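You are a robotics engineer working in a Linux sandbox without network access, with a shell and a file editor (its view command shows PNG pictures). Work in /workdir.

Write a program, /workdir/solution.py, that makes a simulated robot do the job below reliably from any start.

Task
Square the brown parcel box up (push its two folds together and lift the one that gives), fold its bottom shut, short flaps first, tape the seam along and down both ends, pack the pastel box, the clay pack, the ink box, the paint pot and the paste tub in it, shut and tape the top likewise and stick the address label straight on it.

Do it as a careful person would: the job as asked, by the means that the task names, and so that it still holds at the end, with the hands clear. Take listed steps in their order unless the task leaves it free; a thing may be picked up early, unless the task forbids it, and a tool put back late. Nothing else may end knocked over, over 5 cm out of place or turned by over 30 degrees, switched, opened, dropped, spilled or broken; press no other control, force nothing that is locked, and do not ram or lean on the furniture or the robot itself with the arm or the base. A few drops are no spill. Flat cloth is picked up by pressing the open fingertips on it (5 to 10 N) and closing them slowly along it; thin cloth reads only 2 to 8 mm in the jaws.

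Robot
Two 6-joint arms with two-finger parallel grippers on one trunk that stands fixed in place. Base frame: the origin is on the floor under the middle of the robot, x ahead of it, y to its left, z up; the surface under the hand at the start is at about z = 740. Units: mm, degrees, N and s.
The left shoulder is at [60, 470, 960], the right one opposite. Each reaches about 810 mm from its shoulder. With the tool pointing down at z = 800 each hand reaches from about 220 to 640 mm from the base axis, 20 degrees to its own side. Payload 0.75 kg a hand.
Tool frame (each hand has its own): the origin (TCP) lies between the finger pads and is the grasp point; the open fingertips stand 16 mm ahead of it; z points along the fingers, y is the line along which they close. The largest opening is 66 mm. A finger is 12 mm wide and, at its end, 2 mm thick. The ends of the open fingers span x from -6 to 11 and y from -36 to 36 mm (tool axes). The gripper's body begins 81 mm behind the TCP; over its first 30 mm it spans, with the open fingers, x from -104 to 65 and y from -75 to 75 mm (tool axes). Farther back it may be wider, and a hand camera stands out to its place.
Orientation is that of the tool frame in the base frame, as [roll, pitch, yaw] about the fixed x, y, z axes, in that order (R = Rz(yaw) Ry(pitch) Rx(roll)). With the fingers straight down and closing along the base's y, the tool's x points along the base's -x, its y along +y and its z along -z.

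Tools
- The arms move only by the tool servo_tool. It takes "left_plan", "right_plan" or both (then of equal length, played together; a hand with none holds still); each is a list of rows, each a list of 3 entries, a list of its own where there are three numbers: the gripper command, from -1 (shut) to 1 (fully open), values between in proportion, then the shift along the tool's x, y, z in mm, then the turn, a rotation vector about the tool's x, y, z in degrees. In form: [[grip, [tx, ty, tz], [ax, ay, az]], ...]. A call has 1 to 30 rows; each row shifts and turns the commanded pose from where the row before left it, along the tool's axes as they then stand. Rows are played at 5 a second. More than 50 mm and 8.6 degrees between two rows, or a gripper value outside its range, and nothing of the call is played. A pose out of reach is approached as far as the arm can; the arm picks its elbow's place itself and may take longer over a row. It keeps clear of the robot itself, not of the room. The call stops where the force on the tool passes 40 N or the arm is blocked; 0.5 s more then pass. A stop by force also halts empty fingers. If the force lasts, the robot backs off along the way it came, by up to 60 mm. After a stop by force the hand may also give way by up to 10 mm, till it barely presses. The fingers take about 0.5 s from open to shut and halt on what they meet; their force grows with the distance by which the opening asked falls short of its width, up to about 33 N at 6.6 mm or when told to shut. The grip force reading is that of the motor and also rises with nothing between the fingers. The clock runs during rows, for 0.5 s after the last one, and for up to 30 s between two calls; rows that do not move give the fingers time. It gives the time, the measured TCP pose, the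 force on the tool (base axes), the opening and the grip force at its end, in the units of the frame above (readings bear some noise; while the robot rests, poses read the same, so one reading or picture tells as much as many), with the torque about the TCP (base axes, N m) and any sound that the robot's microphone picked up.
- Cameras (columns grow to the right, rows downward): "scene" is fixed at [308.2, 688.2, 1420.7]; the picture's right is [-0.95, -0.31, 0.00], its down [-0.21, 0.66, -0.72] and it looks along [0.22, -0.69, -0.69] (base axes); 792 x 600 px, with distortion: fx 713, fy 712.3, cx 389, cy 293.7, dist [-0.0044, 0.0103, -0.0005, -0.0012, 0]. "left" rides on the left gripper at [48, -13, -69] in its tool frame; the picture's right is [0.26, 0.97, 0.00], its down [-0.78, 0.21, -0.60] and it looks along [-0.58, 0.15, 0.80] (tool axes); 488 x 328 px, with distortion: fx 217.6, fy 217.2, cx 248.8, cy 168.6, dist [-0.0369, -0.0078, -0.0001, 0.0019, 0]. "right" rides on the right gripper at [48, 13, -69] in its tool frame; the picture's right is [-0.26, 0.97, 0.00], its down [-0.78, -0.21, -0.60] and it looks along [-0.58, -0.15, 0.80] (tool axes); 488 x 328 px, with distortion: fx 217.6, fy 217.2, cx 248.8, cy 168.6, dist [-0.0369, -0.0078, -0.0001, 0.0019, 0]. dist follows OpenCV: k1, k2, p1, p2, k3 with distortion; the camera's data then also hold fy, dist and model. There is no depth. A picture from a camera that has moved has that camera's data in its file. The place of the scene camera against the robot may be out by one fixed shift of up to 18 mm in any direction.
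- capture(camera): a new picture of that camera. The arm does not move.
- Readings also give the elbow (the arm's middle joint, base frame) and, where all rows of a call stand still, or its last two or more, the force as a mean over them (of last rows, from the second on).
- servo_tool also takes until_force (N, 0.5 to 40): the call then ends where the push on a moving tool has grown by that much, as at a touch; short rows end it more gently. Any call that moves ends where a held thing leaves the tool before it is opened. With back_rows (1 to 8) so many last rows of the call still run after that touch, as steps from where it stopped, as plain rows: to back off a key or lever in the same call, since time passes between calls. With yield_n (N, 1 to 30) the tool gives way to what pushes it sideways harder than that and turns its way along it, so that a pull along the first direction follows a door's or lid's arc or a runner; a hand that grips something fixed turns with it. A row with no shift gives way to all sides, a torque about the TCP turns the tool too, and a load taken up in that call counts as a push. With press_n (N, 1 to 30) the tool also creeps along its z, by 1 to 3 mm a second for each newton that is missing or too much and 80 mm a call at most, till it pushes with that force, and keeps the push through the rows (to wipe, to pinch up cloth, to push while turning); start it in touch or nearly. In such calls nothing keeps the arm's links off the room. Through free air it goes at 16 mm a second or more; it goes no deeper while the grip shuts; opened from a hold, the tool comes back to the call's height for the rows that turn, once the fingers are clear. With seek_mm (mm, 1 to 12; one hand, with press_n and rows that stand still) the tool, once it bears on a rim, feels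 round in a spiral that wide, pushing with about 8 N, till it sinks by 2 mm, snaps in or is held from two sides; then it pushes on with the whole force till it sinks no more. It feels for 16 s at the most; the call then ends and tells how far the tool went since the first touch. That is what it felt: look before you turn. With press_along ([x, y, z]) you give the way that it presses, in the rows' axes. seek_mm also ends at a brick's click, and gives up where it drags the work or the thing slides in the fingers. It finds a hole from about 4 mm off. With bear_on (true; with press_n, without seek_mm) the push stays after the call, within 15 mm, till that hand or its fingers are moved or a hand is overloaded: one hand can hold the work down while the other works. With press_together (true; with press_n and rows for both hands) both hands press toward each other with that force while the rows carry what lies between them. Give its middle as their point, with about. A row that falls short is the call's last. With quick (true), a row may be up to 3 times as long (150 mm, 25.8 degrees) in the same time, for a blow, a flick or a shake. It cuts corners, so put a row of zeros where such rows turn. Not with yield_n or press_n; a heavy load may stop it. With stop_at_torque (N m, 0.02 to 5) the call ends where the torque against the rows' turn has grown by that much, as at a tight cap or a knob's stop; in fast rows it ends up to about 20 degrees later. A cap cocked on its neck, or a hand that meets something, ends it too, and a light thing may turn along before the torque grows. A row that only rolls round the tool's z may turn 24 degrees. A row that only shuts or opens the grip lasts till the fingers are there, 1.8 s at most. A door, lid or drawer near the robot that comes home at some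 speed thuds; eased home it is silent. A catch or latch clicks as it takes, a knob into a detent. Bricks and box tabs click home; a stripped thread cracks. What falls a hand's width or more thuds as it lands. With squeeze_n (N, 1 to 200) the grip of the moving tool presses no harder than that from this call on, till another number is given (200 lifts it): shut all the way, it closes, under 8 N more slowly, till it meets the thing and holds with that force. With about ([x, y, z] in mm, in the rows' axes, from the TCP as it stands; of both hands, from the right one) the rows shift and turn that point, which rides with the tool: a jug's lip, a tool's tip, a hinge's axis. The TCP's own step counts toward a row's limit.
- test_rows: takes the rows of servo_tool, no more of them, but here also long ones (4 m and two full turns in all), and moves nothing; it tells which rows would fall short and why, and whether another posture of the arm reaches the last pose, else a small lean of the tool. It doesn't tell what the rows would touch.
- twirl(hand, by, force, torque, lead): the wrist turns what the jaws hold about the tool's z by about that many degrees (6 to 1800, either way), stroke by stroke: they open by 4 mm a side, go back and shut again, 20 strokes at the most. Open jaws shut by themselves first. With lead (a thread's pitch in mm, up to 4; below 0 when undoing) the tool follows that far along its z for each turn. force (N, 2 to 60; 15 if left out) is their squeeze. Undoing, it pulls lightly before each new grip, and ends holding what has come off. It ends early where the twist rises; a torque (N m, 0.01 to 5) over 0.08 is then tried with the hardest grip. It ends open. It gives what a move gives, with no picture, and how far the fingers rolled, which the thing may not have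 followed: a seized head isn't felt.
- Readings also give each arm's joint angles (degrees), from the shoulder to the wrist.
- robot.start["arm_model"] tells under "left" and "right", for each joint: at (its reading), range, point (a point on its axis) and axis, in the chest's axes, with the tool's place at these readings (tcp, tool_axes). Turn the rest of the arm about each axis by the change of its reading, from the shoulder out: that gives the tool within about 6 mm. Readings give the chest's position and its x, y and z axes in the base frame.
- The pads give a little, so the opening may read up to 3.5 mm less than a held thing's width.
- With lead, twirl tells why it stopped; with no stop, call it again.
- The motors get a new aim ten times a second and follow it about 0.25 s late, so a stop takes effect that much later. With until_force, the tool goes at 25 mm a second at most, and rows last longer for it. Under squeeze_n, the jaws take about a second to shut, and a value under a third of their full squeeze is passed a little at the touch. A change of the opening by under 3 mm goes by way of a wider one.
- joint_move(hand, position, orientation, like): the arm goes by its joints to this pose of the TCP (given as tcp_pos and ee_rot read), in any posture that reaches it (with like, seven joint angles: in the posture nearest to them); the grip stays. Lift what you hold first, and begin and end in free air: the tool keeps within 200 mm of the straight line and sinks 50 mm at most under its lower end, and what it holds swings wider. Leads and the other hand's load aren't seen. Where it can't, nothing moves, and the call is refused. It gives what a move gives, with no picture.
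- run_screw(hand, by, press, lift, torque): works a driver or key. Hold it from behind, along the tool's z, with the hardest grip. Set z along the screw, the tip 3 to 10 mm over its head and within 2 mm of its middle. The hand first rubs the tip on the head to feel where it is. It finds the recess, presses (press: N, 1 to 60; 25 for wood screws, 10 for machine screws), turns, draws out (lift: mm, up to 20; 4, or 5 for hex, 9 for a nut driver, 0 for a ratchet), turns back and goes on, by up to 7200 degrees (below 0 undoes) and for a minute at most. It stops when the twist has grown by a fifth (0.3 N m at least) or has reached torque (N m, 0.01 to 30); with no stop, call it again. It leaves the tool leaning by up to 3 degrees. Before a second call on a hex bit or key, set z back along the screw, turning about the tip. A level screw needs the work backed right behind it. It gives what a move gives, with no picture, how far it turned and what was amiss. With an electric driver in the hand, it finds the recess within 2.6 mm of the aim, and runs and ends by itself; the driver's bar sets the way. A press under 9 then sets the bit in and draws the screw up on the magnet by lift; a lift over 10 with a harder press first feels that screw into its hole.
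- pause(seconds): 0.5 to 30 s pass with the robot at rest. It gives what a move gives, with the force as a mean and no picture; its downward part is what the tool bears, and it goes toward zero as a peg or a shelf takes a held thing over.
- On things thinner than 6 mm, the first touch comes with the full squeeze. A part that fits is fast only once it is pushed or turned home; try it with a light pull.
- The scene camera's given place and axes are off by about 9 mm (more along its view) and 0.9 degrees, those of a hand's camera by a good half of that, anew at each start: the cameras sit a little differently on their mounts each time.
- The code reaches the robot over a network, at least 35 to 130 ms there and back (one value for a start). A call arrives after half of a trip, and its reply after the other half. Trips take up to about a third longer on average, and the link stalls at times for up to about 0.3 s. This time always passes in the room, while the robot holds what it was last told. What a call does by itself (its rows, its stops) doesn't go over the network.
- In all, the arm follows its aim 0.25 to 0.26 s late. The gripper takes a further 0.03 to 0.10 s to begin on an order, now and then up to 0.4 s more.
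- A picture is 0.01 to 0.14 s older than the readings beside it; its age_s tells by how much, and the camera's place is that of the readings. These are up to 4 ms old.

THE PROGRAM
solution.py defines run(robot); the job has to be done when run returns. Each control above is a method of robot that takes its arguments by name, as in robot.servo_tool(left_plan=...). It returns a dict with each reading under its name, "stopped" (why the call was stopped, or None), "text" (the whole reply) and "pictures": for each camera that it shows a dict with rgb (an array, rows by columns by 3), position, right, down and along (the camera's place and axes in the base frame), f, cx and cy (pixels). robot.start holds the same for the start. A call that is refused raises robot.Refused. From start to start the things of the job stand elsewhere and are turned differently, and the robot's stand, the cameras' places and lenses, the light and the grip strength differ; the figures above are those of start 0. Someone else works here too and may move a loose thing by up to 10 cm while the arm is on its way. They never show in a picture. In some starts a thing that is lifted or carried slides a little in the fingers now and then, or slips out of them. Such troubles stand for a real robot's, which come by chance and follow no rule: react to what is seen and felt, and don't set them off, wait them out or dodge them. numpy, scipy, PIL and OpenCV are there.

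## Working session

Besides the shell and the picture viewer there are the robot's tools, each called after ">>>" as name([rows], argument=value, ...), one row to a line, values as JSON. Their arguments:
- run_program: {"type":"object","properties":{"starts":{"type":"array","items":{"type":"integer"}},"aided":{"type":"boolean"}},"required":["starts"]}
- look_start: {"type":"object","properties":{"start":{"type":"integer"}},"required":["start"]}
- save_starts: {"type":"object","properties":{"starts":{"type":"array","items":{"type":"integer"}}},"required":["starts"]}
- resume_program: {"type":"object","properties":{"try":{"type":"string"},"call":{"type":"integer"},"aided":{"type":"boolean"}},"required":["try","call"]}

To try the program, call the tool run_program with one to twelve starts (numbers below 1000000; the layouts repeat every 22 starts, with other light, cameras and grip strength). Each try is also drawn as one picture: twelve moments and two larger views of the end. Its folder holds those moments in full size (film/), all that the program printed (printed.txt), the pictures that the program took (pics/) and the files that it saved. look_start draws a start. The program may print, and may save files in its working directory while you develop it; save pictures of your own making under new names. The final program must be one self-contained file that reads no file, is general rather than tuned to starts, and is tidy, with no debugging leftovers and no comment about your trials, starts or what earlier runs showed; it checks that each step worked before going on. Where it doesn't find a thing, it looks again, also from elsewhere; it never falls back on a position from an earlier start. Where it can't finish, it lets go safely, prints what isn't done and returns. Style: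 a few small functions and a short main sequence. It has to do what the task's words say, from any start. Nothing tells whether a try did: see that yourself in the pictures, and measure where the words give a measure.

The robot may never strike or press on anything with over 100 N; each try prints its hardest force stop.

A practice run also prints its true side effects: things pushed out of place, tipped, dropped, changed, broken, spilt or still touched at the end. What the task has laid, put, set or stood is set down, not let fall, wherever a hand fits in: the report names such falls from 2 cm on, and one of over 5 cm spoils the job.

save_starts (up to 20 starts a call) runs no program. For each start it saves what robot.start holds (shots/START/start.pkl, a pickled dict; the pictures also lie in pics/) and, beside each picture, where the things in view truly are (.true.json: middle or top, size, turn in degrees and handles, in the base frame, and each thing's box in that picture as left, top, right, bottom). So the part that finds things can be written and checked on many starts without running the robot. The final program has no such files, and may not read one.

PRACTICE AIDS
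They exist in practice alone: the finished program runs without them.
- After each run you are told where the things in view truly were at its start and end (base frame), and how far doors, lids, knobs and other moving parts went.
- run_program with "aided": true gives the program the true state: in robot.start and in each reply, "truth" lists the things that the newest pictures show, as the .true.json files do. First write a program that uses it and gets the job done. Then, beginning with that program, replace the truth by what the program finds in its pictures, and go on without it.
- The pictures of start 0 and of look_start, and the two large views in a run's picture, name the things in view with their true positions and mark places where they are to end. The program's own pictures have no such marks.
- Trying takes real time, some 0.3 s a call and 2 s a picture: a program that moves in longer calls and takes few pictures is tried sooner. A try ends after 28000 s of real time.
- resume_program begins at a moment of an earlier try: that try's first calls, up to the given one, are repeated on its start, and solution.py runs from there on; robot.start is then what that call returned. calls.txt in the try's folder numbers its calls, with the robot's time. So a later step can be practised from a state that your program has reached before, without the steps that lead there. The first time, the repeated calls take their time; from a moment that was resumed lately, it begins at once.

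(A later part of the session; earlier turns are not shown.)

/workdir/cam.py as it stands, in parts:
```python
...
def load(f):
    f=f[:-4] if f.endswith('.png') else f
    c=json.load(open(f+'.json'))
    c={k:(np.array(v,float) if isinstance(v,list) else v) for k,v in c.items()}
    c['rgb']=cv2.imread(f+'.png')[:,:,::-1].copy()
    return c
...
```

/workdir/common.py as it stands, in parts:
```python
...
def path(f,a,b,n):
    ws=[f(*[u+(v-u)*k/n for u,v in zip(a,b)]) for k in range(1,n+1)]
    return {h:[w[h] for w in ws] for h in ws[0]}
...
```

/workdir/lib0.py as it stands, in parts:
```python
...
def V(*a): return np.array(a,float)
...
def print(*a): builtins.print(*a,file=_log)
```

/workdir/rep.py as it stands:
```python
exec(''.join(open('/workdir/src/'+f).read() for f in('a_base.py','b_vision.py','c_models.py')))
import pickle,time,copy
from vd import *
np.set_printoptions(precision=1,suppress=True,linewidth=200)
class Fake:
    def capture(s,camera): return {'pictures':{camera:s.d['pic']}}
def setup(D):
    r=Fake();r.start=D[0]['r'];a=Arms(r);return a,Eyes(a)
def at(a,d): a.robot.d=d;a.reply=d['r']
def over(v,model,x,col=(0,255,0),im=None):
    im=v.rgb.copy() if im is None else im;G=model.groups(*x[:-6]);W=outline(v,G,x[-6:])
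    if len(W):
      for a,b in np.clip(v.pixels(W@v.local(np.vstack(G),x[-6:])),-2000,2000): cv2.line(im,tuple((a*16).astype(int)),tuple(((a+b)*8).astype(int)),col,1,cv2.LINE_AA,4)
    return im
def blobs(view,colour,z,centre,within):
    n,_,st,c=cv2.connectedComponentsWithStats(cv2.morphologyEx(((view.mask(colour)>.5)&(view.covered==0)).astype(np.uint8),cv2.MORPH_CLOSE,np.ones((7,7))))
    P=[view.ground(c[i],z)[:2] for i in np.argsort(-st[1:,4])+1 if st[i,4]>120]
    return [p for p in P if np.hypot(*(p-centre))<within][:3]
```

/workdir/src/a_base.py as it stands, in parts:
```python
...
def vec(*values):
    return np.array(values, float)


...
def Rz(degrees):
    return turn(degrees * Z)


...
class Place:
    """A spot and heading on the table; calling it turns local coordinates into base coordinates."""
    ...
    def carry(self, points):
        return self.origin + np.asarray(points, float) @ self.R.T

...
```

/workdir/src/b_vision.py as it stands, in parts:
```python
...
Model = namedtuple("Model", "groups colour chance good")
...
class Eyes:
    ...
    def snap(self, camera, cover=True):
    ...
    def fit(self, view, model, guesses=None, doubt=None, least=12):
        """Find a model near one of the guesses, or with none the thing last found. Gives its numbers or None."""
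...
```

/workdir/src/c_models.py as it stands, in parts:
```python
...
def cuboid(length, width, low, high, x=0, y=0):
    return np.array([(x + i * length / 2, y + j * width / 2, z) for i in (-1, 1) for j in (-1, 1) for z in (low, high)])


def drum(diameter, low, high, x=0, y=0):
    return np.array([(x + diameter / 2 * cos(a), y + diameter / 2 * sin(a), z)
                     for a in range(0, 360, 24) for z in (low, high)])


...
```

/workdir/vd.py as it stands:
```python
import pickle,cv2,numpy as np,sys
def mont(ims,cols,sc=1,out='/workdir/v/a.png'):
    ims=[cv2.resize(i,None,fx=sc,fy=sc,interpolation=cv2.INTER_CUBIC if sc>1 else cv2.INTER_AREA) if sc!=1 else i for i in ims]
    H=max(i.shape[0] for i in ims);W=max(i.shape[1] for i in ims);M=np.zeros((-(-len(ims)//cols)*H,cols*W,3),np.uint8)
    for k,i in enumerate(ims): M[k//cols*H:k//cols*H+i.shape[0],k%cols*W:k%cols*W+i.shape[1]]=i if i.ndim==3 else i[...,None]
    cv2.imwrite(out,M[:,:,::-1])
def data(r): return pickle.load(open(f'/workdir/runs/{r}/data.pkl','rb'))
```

View /workdir/v/a.png

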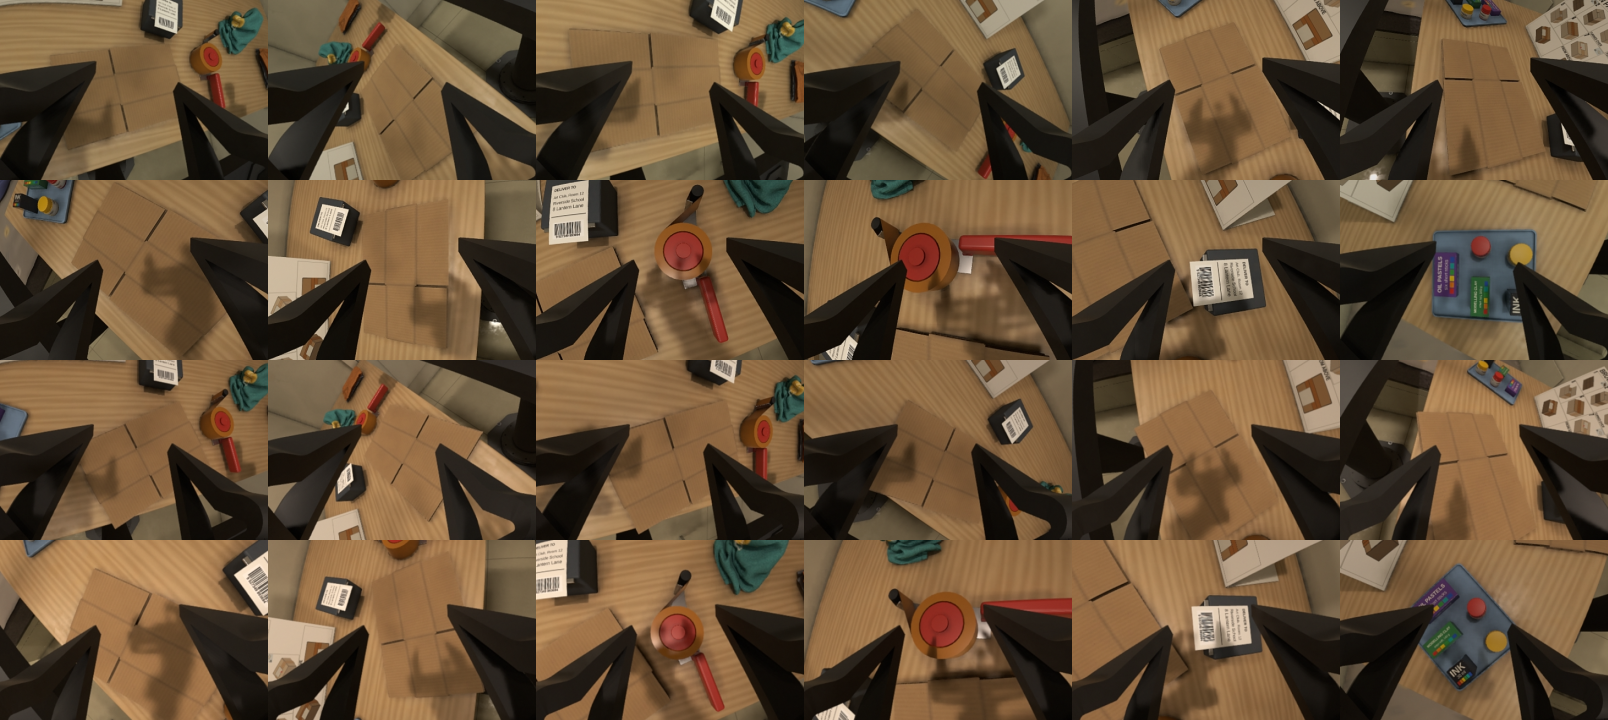

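```bash
cd /workdir; cat t9.py | head -40; cat > t10.py <<'E'
from rep import *
res=[];ims=[]
def parts(hx,hy,d,top,x,y,length,width,slant,high):
    return drum(d, top - .2, top, hx, hy), cuboid(length, width, 58-high, high) @ Rz(slant).T + (x, y, 0)
for n in (0,2,7,9,12,14,21,33):
    D=data(f'080_start{n}');a,e=setup(D)
    tb=D[-1]['T']['box'];tg=D[-1]['T']['red tape gun']
    e.state,e.cov=pickle.load(open('cal.pkl','rb'))[n][:2]
    off=e.state[36:38]-tb['centre'][:2]
    for i in (11,12):
        at(a,D[i]);v=e.snap('right')
        pl=Place(*(vec(*tg['centre'][:2])+off),tg['yaw'])
        m=Model(lambda *s:[pl.carry(g) for g in parts(*s)],'red',.2,.3)
        s0,c0=e.state.copy(),e.cov.copy()
        x=e.fit(v,m,[(38,11,72,56,-88,-17,130,24,0,43)] if i==11 else None,(5,5,4,1,5,4,8,2,3,2))
        print(n,i,off,x,round(e.last.quality,2))
        if n in(0,9): ims.append(over(v,m,e.last.x))
mont(ims,2,1.3)
E
timeout 300 python t10.py
```

```text
from srch import *
L=[((677,-245),-107),((705,-191),-78),((617,-337),-100),((721,-197),-86),((692,-167),-68),((679,-130),-90),((623,-315),-120),((687,-177),-62),((679,-180),-90)]
for c,yaw in L:
    h=yaw+90;d=V(cosd(h),sind(h),0);g=V(*c,815)-57*d;o=[]
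    for p in (15,25):
      for s in(1,-1):
        R=frame(d*cosd(p)-Z*sind(p),y=s*Z);m,q=marg('right',(g,R));m2,q2=marg('right',(g-110*d+20*Z,R));o.append(f'{q[3:].round()} {q2[3:].round()}')
    pr(c,yaw,*o)
for psi in(-32,-15,0):
  S=Rz(psi);O=V(401,-27,740)
  for v in(-41,41):
    for p in (25,40):
      g=O+S@V(-57,v,98);pr(psi,v,p,[(round(marg('right',(g,frame(S[:,0]*cosd(p)-Z*sind(p),y=s*Z)))[0]),marg('right',(g,frame(S[:,0]*cosd(p)-Z*sind(p),y=s*Z)))[1][3:].round()) for s in(1,-1)])
0 11 [-2.1  2. ] [ 38.    9.8  72.2  56.  -86.  -17.1 128.   20.6   0.8  41.4] 0.68
0 12 [-2.1  2. ] [ 37.5   9.5  72.4  55.7 -86.4 -17.5 128.4  20.3   0.4  41.6] 0.64
2 11 [-0.8  1.9] [ 38.1  12.   72.   56.  -85.6 -18.1 127.3  20.4   2.   41. ] 0.67
2 12 [-0.8  1.9] [ 37.9  11.6  72.2  55.7 -84.8 -18.5 126.7  19.8   1.6  41.7] 0.66
7 11 [-6.7  1.3] [ 36.2  10.6  71.8  56.  -85.2 -18.2 127.9  20.8   1.   42.6] 0.69
7 12 [-6.7  1.3] [ 36.3  10.7  71.8  56.  -85.  -18.1 128.1  20.5   1.1  42.6] 0.68
9 11 [-3.3 -4.9] [ 35.9  10.1  71.2  56.  -90.  -16.8 126.1  20.8   0.6  41.4] 0.68
9 12 [-3.3 -4.9] [ 35.2   9.7  71.2  55.7 -90.9 -16.9 126.4  20.6   0.3  41.4] 0.7
12 11 [-2.5 -0.2] [ 38.5  10.7  72.2  56.  -88.7 -17.6 124.9  20.3   0.9  41.7] 0.68
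12 12 [-2.5 -0.2] [ 38.4  10.5  72.2  55.9 -89.  -18.1 125.2  20.1   0.8  41.5] 0.66
14 11 [-6.1  4. ] [ 38.2  11.1  73.2  56.  -89.  -15.5 128.4  20.8  -0.5  42.6] 0.69
14 12 [-6.1  4. ] [ 37.7  11.2  73.5  55.8 -89.2 -15.1 128.4  20.3  -0.3  42.3] 0.64
21 11 [0.2 3. ] [ 36.3   9.5  72.2  56.  -86.3 -16.5 128.1  20.7   0.5  41.3] 0.68
21 12 [0.2 3. ] [ 35.8   9.4  72.4  55.7 -86.4 -16.7 127.4  19.9  -0.1  41.7] 0.67
33 11 [3.4 6.8] [ 35.5   8.4  72.7  56.  -88.8 -15.3 126.1  20.8  -0.9  42.4] 0.69
33 12 [3.4 6.8] [ 35.    8.1  72.8  55.7 -88.9 -15.8 126.7  20.2  -1.   42.5] 0.69
```

View /workdir/v/a.png

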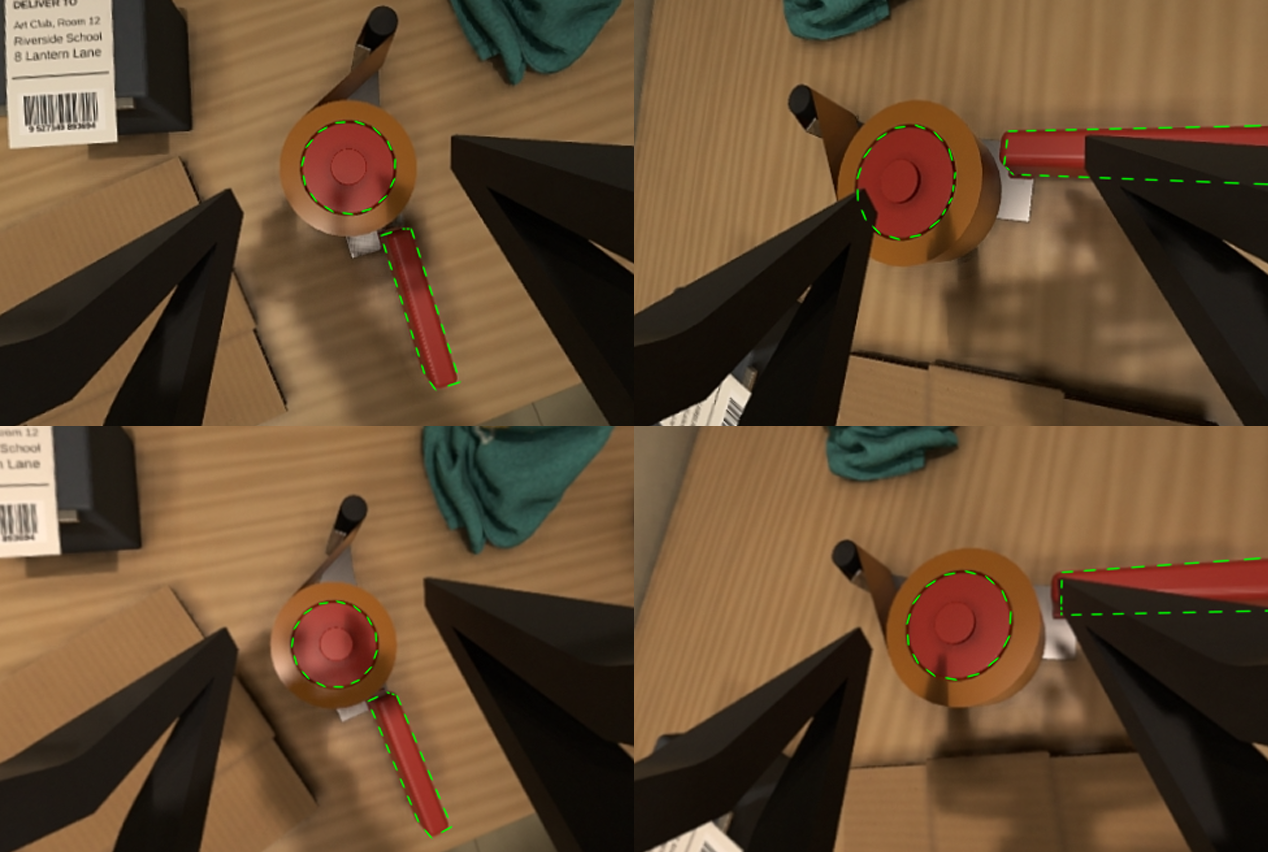

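```bash
cd /workdir; grep -l "cal.pkl" *.py; cat $(grep -l "dump.*cal.pkl" *.py) | head -30; cat runs/062_start33/log.txt | cut -c1-150 | head -32; cat runs/067_start33/log.txt | cut -c1-200 | sed 's/ \(bb\|fb\|lb\|rb\)-\?[0-9]*\b//g'
```

```text
t.py
t10.py
from rep import *
ims=[];keep={}
for st in (9,0,2,7,12,14,21,33):
    t0=time.time();D=data(f'080_start{st}');T=D[-1]['T'];a,e=setup(D);o=f'{st} '
    for i in (1,7): at(a,D[i]);o+=f"{e.learn_mount(D[i]['cam'])} "
    t=T['box inside'];c=vec(*t['top'])+Rz(t['yaw']+90)@vec(40,0,0);tr=vec(*c[:2],t['yaw']+90);G=[(450,y,w) for y in(-70,20) for w in range(-42,43,12)]
    for i in (1,2,3,4,7,8,9,10):
        at(a,D[i]);v=e.snap(D[i]['cam']);x=e.fit(v,FLAT_BOX,G,(35,35,5));o+=f'{e.last.quality:.2f} '
        if x is not None: G=None
    print(o,'err',x-tr if x is not None else None,f'{time.time()-t0:.0f}s');print('   L',e.state[:12],'R',e.state[15:27]);keep[st]=(e.state.copy(),e.cov.copy());o='   '
    for k,g in enumerate(GOODS):
        t=T[g.name];at(a,D[6]);v=e.snap('left') if k==0 else v
        x=e.fit(v,g.model,[(*p,w) for p in blobs(v,g.model.colour,770,vec(520,310),260) for w in(range(0,g.symmetry,15))],(12,12,6),8)
        o+=f"{g.name[:4]} {e.last.quality:.2f} {None if x is None else np.r_[x[:2]-t['centre'][:2],(x[2]-t['yaw']+g.symmetry/2)%g.symmetry-g.symmetry/2]} "
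        im=over(v,g.model,e.last.x,im=None if k==0 else im)
    print(o);ims+=[im]*(st in(9,0,2));o='   '
    at(a,D[11]);v=e.snap('right');t=T['red tape gun'];x=e.fit(v,GUN,[(*(p-Rz(w)[:2,:2]@(20,8)),w) for p in blobs(v,'red',796,vec(520,-400),200) for w in range(-30,31,15)],(12,12,6));o+=f"gun {e.last.quality:.2f} {None if x is None else x-vec(*t['centre'][:2],t['yaw'])}";ims+=[over(v,GUN,e.last.x)]*(st in(9,0,2))
    at(a,D[13]);v=e.snap('right');t=T['address label'];x=e.fit(v,LABEL,[(*p,w) for p in blobs(v,'white',815,vec(670,-230),200) for w in range(-45,46,15)],(12,12,6));o+=f" label {e.last.quality:.2f} {None if x is None else x-vec(*t['centre'][:2],t['yaw']+90)}";ims+=[over(v,LABEL,e.last.x)]*(st in(9,0,2));print(o)
mont(ims,3);pickle.dump(keep,open('cal.pkl','wb'))
#253 shifted t439 l:[447 161 979] e[2 -1 9] F[0 -2 -4] w66 r:[324 -112 976] e[1 -1 6] F[0 1 -4] w0 | box[412 102 787] y-23 t90 bb90 bt-0 fb90 ft-0 lt0
box [380.1  26.8 740. ] -23.0 90
pastel box 180 31.40971034375636 [ 13.7   8.1 101.9 -19.1  48.5  42.7] [ 50.3  40.9  74.7  14.7  39.7 -36.7]
#267 grip t462 l:[517 411 770] e[-1 2 1] F[3 0 0] w51 | box[412 102 787] y-23 t90 bt-0 ft-0 lt0 lw90 rt-0 rw90
   in hand [-1.   0.4 14.1] [-0.5  0.  13.1] 1
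#276 in t475 l:[412 -2 831] e[1 -2 4] F[-2 3 1] w51 | box[412 102 787] y-23 t90 bt-0 ft-0 lt0 lw90 rb90 rt-0 rw90
#280 low t478 l:[417 -6 780] e[3 -1 2] F[0 -1 0] w51 | box[412 102 787] y-23 t90 bb90 bt-0 fb90 ft-0 lb90 lt0 lw90 rb90 rt-0 rw90
    [ 52.8 -19.7  18. ] 4
#283 out t484 l:[401 10 958] e[2 0 6] F[0 0 -3] w64 | box[412 102 788] y-23 t90 bb90 bt-0 ft-0 lt0 lw90 rb90 rt-0 rw90
    [ 53.7 -19.3   7. ] 0
box [380.1  26.8 740. ] -23.0 90
clay pack 180 58.1215170377602 [ 28.5   9.5 100.6 -29.   51.6  62. ] [  49.4   49.    60.7   28.6   84.5 -111.9]
#294 grip t499 l:[499 318 771] e[-2 0 -1] F[1 0 3] w40 | box[412 102 788] y-23 t90 bt-0 ft-0 lt0 lw90 rt-0 rw90
   in hand [-2.5  1.3 13.9] [-0. -0. 14.] 1
#303 in t516 l:[331 25 835] e[1 -1 4] F[1 -1 0] w40 | box[412 102 788] y-23 t90 bb90 bt-0 ft-0 lb90 lt0 lw90 rt-0 rw90
#307 low t519 l:[324 25 781] e[-1 0 0] F[-1 2 0] w40 | box[412 102 788] y-23 t90 bb90 bt-0 fb90 ft-0 lb90 lt0 lw90 rb90 rt-0 rw90
    [-58.2 -32.1  18. ] 4
#310 out t524 l:[349 26 959] e[-1 -1 3] F[-2 3 -2] w53 | box[412 102 788] y-23 t90 bb90 bt-0 ft-0 lb90 lt0 lw90 rt-0 rw90
    [-58.6 -31.2   7. ] 0
box [380.1  26.8 740. ] -23.0 90
ink box 90 78.3765869677779 [ 19.5  23.3  71.7  16.3  72.8 -54.6] [ 52.6  44.6  65.7  19.9  61.  -68.8]
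#319 grip t537 l:[527 248 798] e[0 0 0] F[-6 2 0] w41 | box[412 102 788] y-23 t90 bt-0 fb90 ft-0 lt0 lw90 rt-0 rw90
   in hand [ 3.1  0.4 23.7] [ 3.9  0.  24.8] 1
#328 in t549 l:[365 -8 863] e[3 0 6] F[0 -1 1] w41 | box[412 102 788] y-23 t90 bb90 bt-0 ft-0 lb90 lt0 lw90 rt-0 rw90
#332 low t552 l:[360 -13 806] e[0 0 -1] F[-1 2 0] w41 | box[412 102 788] y-23 t90 bb90 bt-0 lb90 lt0 lw90 rb90 rt-0 rw90
    [ -2.8 -49.9  15.5] 0
#335 out t558 l:[370 5 988] e[1 0 6] F[0 0 -3] w54 | box[412 102 788] y-23 t90 bb90 bt-0 ft-0 lb90 lt0 lw90 rt-0 rw90
    [ -2.8 -49.9   3.5] 0
box [380.1  26.8 740. ] -23.0 90
paint pot 135 37.715459793106334 [ 21.5  41.9  43.3 -25.9  92.3  83.9] [ 58.8  49.6  57.7 -18.2  91.7 130.7]
#347 grip t576 l:[605 348 788] e[0 -1 0] F[-6 3 0] w38 | box[412 102 788] y-23 t90 bt-0 ft-0 lt0 lw90 rt-0 rw90
   in hand [ 0.7  0.4 18.6] [ 3.1 -0.  20.3] 1
[380.1  26.8 740. ]
#400 shifted t654 l:[484 105 1004] e[0 -2 8] F[8 -5 0] w66 r:[332 -150 999] e[1 -2 5] F[0 1 -3] w0 | box[441 51 787] y-30 t90 bt-0 ft-0 lt0 lw90 rt-0 rw90
[400.1 -19.8 740. ]
  WARN #401 box left [91 76 61 49 37 28 19 12  7  4  1  0  0  1  2  5  8 12 16 21 28 35 43 52 61 71]
#402 at t662 l:[275 45 895] e[4 1 9] F[0 -2 2] w0 r:[519 -88 900] e[1 2 10] F[2 0 2] w0 | box[441 51 787] y-30 t90 bt-0 ft-0 lt0 lw90 rt-0 rw90
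#403 0 t664 l:[288 34 893] e[2 -1 7] F[-1 5 1] w0 r:[505 -80 898] e[2 1 8] F[9 5 0] w0 | box[441 51 787] y-30 t90 bt-0 ft-0 lt3 lw90 rt1 rw90
#404 12 t665 l:[298 28 893] e[1 0 7] F[-5 6 0] w0 r:[495 -75 897] e[3 0 8] F[13 3 0] w0 | box[441 51 787] y-30 t90 bt-0 ft-0 lt14 lw90 rt13 rw90
#405 35 t667 l:[316 17 885] e[1 -1 6] F[-7 8 2] w0 r:[480 -68 892] e[7 -4 10] F[11 2 1] w0 | box[441 51 787] y-30 t90 bt-0 ft-0 lt37 lw90 rt31 rw90
#406 60 t668 l:[330 8 868] e[0 -1 7] F[-5 7 4] w0 r:[466 -60 876] e[7 -4 11] F[11 4 2] w0 | box[441 51 787] y-30 t90 bt-0 ft-0 lt66 lw90 rt58 rw90
#407 85 t670 l:[341 5 847] e[4 0 8] F[-1 3 6] w0 r:[461 -55 859] e[10 -3 17] F[5 0 16] w0 | box[441 51 787] y-30 t90 bt-5 ft-0 lt93 lw90 rt78 rw90
#408 106 t671 l:[342 4 828] e[5 -1 9] F[0 2 6] w0 r:[461 -54 832] e[9 -2 11] F[2 3 9] w0 | box[441 51 787] y-30 t90 bt-10 ft-0 lt112 lw90 rt110 rw90
#410 short t673 l:[333 10 831] e[4 0 7] F[2 -5 0] w0 r:[450 -68 927] e[2 0 8] F[5 5 -1] w0 | box[440 47 787] y-32 t90 bt-1 ft-0 lt113 lw90 rt56 rw90
[396.7 -22.3 740. ]
#417 two t682 l:[333 11 832] e[4 1 8] F[3 -2 0] w0 r:[395 -36 819] e[4 -2 0] F[2 1 4] w66 | box[440 47 787] y-32 t90 bt-2 lt112 lw90 rt112
#419 left out t684 l:[255 56 900] e[3 -1 7] F[0 -5 -2] w0 r:[395 -36 818] e[4 -2 0] F[1 0 6] w66 | box[440 47 787] y-32 t90 bt-2 lt101 rt113 rw90
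#423 grip t690 l:[363 91 889] e[0 -4 9] F[-5 6 10] w2 r:[394 -36 818] e[4 -2 -1] F[3 2 5] w66 | box[440 48 787] y-32 t90 bt-2 ft-2 lt101 rt113
#424 25 t693 l:[351 72 885] e[0 -4 9] F[-4 9 16] w2 r:[394 -36 817] e[4 -2 -2] F[3 3 4] w66 | box[440 48 787] y-32 t90 bt-2 ft22 lt101 rt114
#425 58 t695 l:[337 50 864] e[-1 -5 8] F[-2 6 15] w2 r:[394 -36 817] e[4 -3 -2] F[2 3 5] w66 | box[440 48 787] y-32 t90 bt-2 ft58 lt101 rt114
#426 right out t697 l:[337 50 864] e[-1 -6 8] F[-3 7 15] w2 r:[394 -46 960] e[0 -1 8] F[1 1 -2] w66 | box[440 48 787] y-32 t90 bt-1 ft58 lt88 rt88
#428 at t700 l:[336 48 860] e[-1 -6 7] F[-2 3 16] w3 r:[351 -125 900] e[2 -2 6] F[2 0 2] w0 | box[440 48 787] y-32 t90 bt-1 ft63 lt88 rt88
#429 0 t702 l:[336 48 860] e[-1 -6 7] F[-2 3 18] w3 r:[361 -109 901] e[2 -2 6] F[-4 -4 0] w0 | box[440 48 787] y-32 t90 bt-0 ft63 lt88 rt88
#430 12 t703 l:[337 48 860] e[0 -6 7] F[-2 4 16] w3 r:[369 -98 901] e[3 0 6] F[-7 -8 2] w0 | box[440 48 787] y-32 t90 bt14 ft64 lt88 rt88
#431 35 t704 l:[336 48 859] e[-1 -6 6] F[-2 4 16] w3 r:[379 -82 893] e[2 -3 7] F[-4 -8 4] w0 | box[440 48 787] y-32 t90 bt35 ft64 lt88 rt88
#432 60 t706 l:[336 48 859] e[-1 -6 6] F[-3 4 16] w3 r:[388 -66 874] e[2 -3 5] F[-6 -8 6] w0 | box[440 48 787] y-32 t90 bt63 ft64 lt88 rt88 rw90
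#433 80 t707 l:[336 48 859] e[-1 -6 6] F[0 1 16] w3 r:[393 -59 856] e[2 -2 5] F[-3 -5 6] w0 | box[440 48 787] y-32 t90 bt88 ft64 lt90 rt90 rw90
#434 92 t709 l:[337 48 859] e[0 -6 6] F[1 -2 15] w3 r:[400 -55 853] e[-21 19 15] F[-14 -7 21] w0 | box[440 48 787] y-32 t90 bt90 ft64 lt90 rt90 rw90
  WARN #437 {'left stand': (-1, 2)}
#437 left out t714 l:[302 76 888] e[4 -2 7] F[0 -3 -3] w16 r:[401 -55 853] e[-20 19 15] F[-12 -4 20] w0 | box[441 48 787] y-32 t90 bt90 ft36 lt90 rt90 rw90
  WARN #438 {'left stand': (-1, 0)}
#440 at t719 l:[384 42 914] e[2 0 10] F[2 -1 2] w49 r:[402 -55 853] e[-19 20 15] F[-11 -3 20] w0 | box[441 48 787] y-32 t90 bt90 ft36 lt90 rt90 rw90
#441 35 t721 l:[376 28 903] e[3 0 9] F[-3 5 1] w49 r:[402 -55 853] e[-19 20 15] F[-11 -4 19] w0 | box[441 48 787] y-32 t90 bt90 ft36 lt90 rt90 rw90
#442 55 t722 l:[370 16 891] e[5 2 10] F[0 3 4] w50 r:[402 -55 853] e[-19 19 15] F[-12 -5 20] w0 | box[441 48 787] y-32 t90 bt90 ft54 lt90 rt90 rw90
#443 75 t724 l:[365 8 872] e[5 2 9] F[0 3 6] w50 r:[402 -55 853] e[-19 19 15] F[-11 -3 20] w0 | box[441 48 787] y-32 t90 bt90 ft75 lt90 rt90 rw90
#444 92 t725 l:[363 6 857] e[5 2 11] F[-1 2 14] w49 r:[402 -55 853] e[-19 19 15] F[-11 -2 20] w0 | box[441 48 787] y-32 t90 bt90 ft90 lt90 rt90 rw90
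#445 across t726 l:[361 1 852] e[4 -1 11] F[0 1 14] w49 r:[402 -55 853] e[-19 20 15] F[-11 -2 19] w0 | box[441 48 787] y-32 t90 bt90 ft90 lt90 rt90 rw90
#447 held t728 l:[361 1 852] e[4 -1 11] F[0 1 14] w49 r:[408 -107 920] e[2 2 6] F[4 3 -1] w0 | box[441 48 787] y-32 t90 bt89 ft90 lt90 rt90
```

```bash
cd /workdir; cat lay.py | head -20; python - <<'E'
import pickle
L=pickle.load(open('layouts.pkl','rb'))
print(type(L),len(L))
k=list(L)[0] if isinstance(L,dict) else 0
print(L[k].keys() if hasattr(L[k],'keys') else L[k])
print([n for n in L if 'red tape gun' in L[n]])
E
```

```text
import pickle,numpy as np,cv2
from lib0 import Rz,V
L=pickle.load(open('layouts.pkl','rb'))
S=.28;Wd,H=int(1100*S),int(650*S)
M=np.full((H*5,Wd*5,3),255,np.uint8)
for k,T in sorted(L.items()):
    im=np.full((H,Wd,3),255,np.uint8)
    px=lambda p:(int((520-p[1])*S),int((850-p[0])*S))
    def rect(c,s,yaw,col,off=(0,0)):
        P=[np.array(c[:2])+(Rz(yaw)@V(a*s[0]/2+off[0],b*s[1]/2+off[1],0))[:2] for a,b in((1,1),(1,-1),(-1,-1),(-1,1))]
        cv2.polylines(im,[np.array([px(p) for p in P])],True,col,1,cv2.LINE_AA)
    for x in (300,500,700): cv2.line(im,px((x,520)),px((x,-600)),(225,225,225))
    for y in (-400,-200,0,200,400): cv2.line(im,px((200,y)),px((850,y)),(225,225,225) if y else (170,170,170))
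    t=T['brown parcel box inside'];c=V(*t['top'])+Rz(t['yaw']+90)@V(40,0,0)
    rect(c,(380,250),t['yaw'],(0,80,160),(80,0))
    for n,t in T.items():
        if 'brown' in n or 'centre' not in t: continue
        rect(t['centre'],t['size'],t['yaw'],(0,0,255) if 'gun' in n else (150,0,0) if 'tray' in n else (0,0,0))
    cv2.putText(im,str(k),(3,14),0,.5,(0,0,0));cv2.rectangle(im,(0,0),(Wd-1,H-1),(0,0,0))
    M[k//5*H:k//5*H+H,k%5*Wd:k%5*Wd+Wd]=im
<class 'dict'> 22
dict_keys(['brown parcel box', 'pastel box', 'brown parcel box inside', 'clay pack', 'ink box', 'paint pot', 'paste tub', 'address label', 'brown parcel box front bottom flap', 'brown parcel box left bottom flap', 'goods tray', 'brown parcel box back bottom flap', 'brown parcel box left wall', 'brown parcel box back wall', 'brown parcel box left top flap', 'brown parcel box front top flap'])
[]
```

```bash
cd /workdir; python - <<'E'
import pickle,numpy as np
from lib0 import Rz,V
import builtins
L=pickle.load(open('layouts.pkl','rb'))
for k,T in sorted(L.items()):
    t=T['brown parcel box inside'];c=V(*t['top'])+Rz(t['yaw']+90)@V(40,0,0)
    tr=T.get('goods tray');e=None
    if tr:
        P=np.array([V(*tr['centre'])+Rz(tr['yaw'])@V(a*105,b*120,0) for a in np.linspace(-1,1,21) for b in np.linspace(-1,1,21)]);P=P[P[:,0]<580];e=P[P[:,1].argmin()][:2].round()
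    G=sorted([(T[n]['centre'][1],T[n]['centre'][0],n[:3]) for n in('pastel box','clay pack','ink box','paint pot','paste tub') if n in T])[:2]
    g=[n for n in T if 'gun' in n]
    builtins.print(k,c[:2].round(),t['yaw']+90,'tray low',e,G,[ (T[n]['centre'],T[n]['yaw']) for n in g])
E
python - <<'E'
import sys;sys.path.insert(0,'/workdir')
from vd import *
for n in (0,2,7,9,12,14,21,33):
    T=data(f'080_start{n}')[-1]['T'];print(n,T['box']['centre'],T['box']['yaw'],T['red tape gun']['centre'],T['red tape gun']['yaw'],[(k,T[k]['centre'][:2]) for k in T if 'box' not in k and k not in('red tape gun','clay pack','paint pot','paste tub')])
E
```

```text
0 [475. -16.] 3.0 tray low [425. 171.] [(242.0, 437.0, 'pas'), (261.0, 517.0, 'pai')] []
1 [468.  56.] -6.0 tray low [378. 228.] [(296.0, 493.0, 'cla'), (296.0, 573.0, 'ink')] []
2 [465. -75.] 0.0 tray low [497. 153.] [(223.0, 480.0, 'pas'), (271.0, 546.0, 'pai')] []
3 [400. -77.] -6.0 tray low [516. 160.] [(222.0, 487.0, 'ink'), (242.0, 409.0, 'cla')] []
4 [496. -61.] 11.0 tray low None [(241.0, 647.0, 'ink'), (299.0, 592.0, 'cla')] []
5 [470. -34.] -19.0 tray low [458. 186.] [(257.0, 444.0, 'pas'), (302.0, 512.0, 'pai')] []
6 [465. -75.] 0.0 tray low [500. 182.] [(249.0, 490.0, 'ink'), (290.0, 421.0, 'cla')] []
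7 [480. -32.] 4.0 tray low [574. 155.] [(219.0, 555.0, 'pai'), (228.0, 655.0, 'pas')] []
8 [493.  19.] 9.0 tray low [442. 174.] [(240.0, 456.0, 'ink'), (303.0, 406.0, 'cla')] []
9 [412. -66.] 17.0 tray low [572. 181.] [(258.0, 517.0, 'pai'), (277.0, 615.0, 'pas')] []
10 [430. -58.] -5.0 tray low [548. 140.] [(216.0, 445.0, 'pai'), (251.0, 539.0, 'pas')] []
11 [465. -25.] 0.0 tray low [490. 187.] [(243.0, 529.0, 'ink'), (274.0, 619.0, 'pas')] []
12 [500. -74.] 4.0 tray low [437. 174.] [(222.0, 484.0, 'ink'), (236.0, 578.0, 'pas')] []
13 [465. -25.] 0.0 tray low [477. 137.] [(247.0, 453.0, 'pas'), (252.0, 544.0, 'cla')] []
14 [465.  25.] 0.0 tray low [525. 155.] [(259.0, 610.0, 'cla'), (267.0, 519.0, 'pas')] []
15 [ 493. -125.] -12.0 tray low [494. 167.] [(248.0, 418.0, 'pas'), (301.0, 493.0, 'cla')] []
16 [465. -25.] 0.0 tray low [492. 168.] [(222.0, 394.0, 'pas'), (295.0, 450.0, 'cla')] []
17 [422. -75.] -18.0 tray low [337. 160.] [(225.0, 447.0, 'pai'), (226.0, 366.0, 'pas')] []
18 [452. -58.] -3.0 tray low [572. 149.] [(230.0, 522.0, 'pai'), (242.0, 621.0, 'pas')] []
19 [503. -68.] 1.0 tray low [472. 170.] [(281.0, 452.0, 'pas'), (283.0, 544.0, 'cla')] []
20 [457.  25.] -11.0 tray low [369. 160.] [(216.0, 409.0, 'ink'), (245.0, 499.0, 'pas')] []
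21 [496.  -7.] -33.0 tray low [554. 175.] [(242.0, 555.0, 'ink'), (295.0, 494.0, 'cla')] []
0 [474.0, -17.0, 742.0] -87.0 [502.0, -420.0, 769.0] -5.0 [('address label', [677.0, -245.0]), ('goods tray', [492.0, 316.0]), ('label feeder', [702.0, -253.0]), ('teal t-shirt', [674.0, -670.0])]
2 [465.0, -75.0, 742.0] -90.0 [496.0, -440.0, 769.0] 0.0 [('address label', [679.0, -230.0]), ('goods tray', [502.0, 312.0]), ('label feeder', [705.0, -230.0]), ('teal t-shirt', [674.0, -670.0])]
7 [480.0, -32.0, 742.0] -86.0 [559.0, -371.0, 769.0] 0.0 [('address label', [721.0, -197.0]), ('goods tray', [587.0, 270.0]), ('label feeder', [747.0, -195.0]), ('teal t-shirt', [724.0, -620.0])]
9 [412.0, -66.0, 742.0] -73.0 [477.0, -424.0, 769.0] 5.0 [('address label', [691.0, -213.0]), ('goods tray', [543.0, 312.0]), ('parcel leaflet', [859.0, 90.0]), ('label feeder', [717.0, -218.0]), ('teal t-shirt', [674.0, -670.0])]
12 [500.0, -75.0, 742.0] -86.0 [459.0, -426.0, 769.0] 16.0 [('address label', [682.0, -255.0]), ('goods tray', [522.0, 309.0]), ('parcel leaflet', [856.0, 95.0]), ('label feeder', [708.0, -252.0]), ('teal t-shirt', [674.0, -670.0])]
14 [465.0, 25.0, 742.0] -90.0 [496.0, -340.0, 769.0] 0.0 [('address label', [679.0, -130.0]), ('goods tray', [592.0, 300.0]), ('parcel leaflet', [855.0, 180.0]), ('label feeder', [705.0, -130.0]), ('teal t-shirt', [674.0, -570.0])]
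21 [496.0, -7.0, 742.0] -123.0 [526.0, -429.0, 769.0] 8.0 [('address label', [688.0, -206.0]), ('goods tray', [521.0, 331.0]), ('label feeder', [714.0, -205.0]), ('teal t-shirt', [674.0, -620.0])]
33 [465.0, -25.0, 742.0] -90.0 [496.0, -390.0, 769.0] 0.0 [('address label', [679.0, -180.0]), ('goods tray', [550.0, 335.0]), ('label feeder', [705.0, -180.0]), ('teal t-shirt', [674.0, -620.0])]
```

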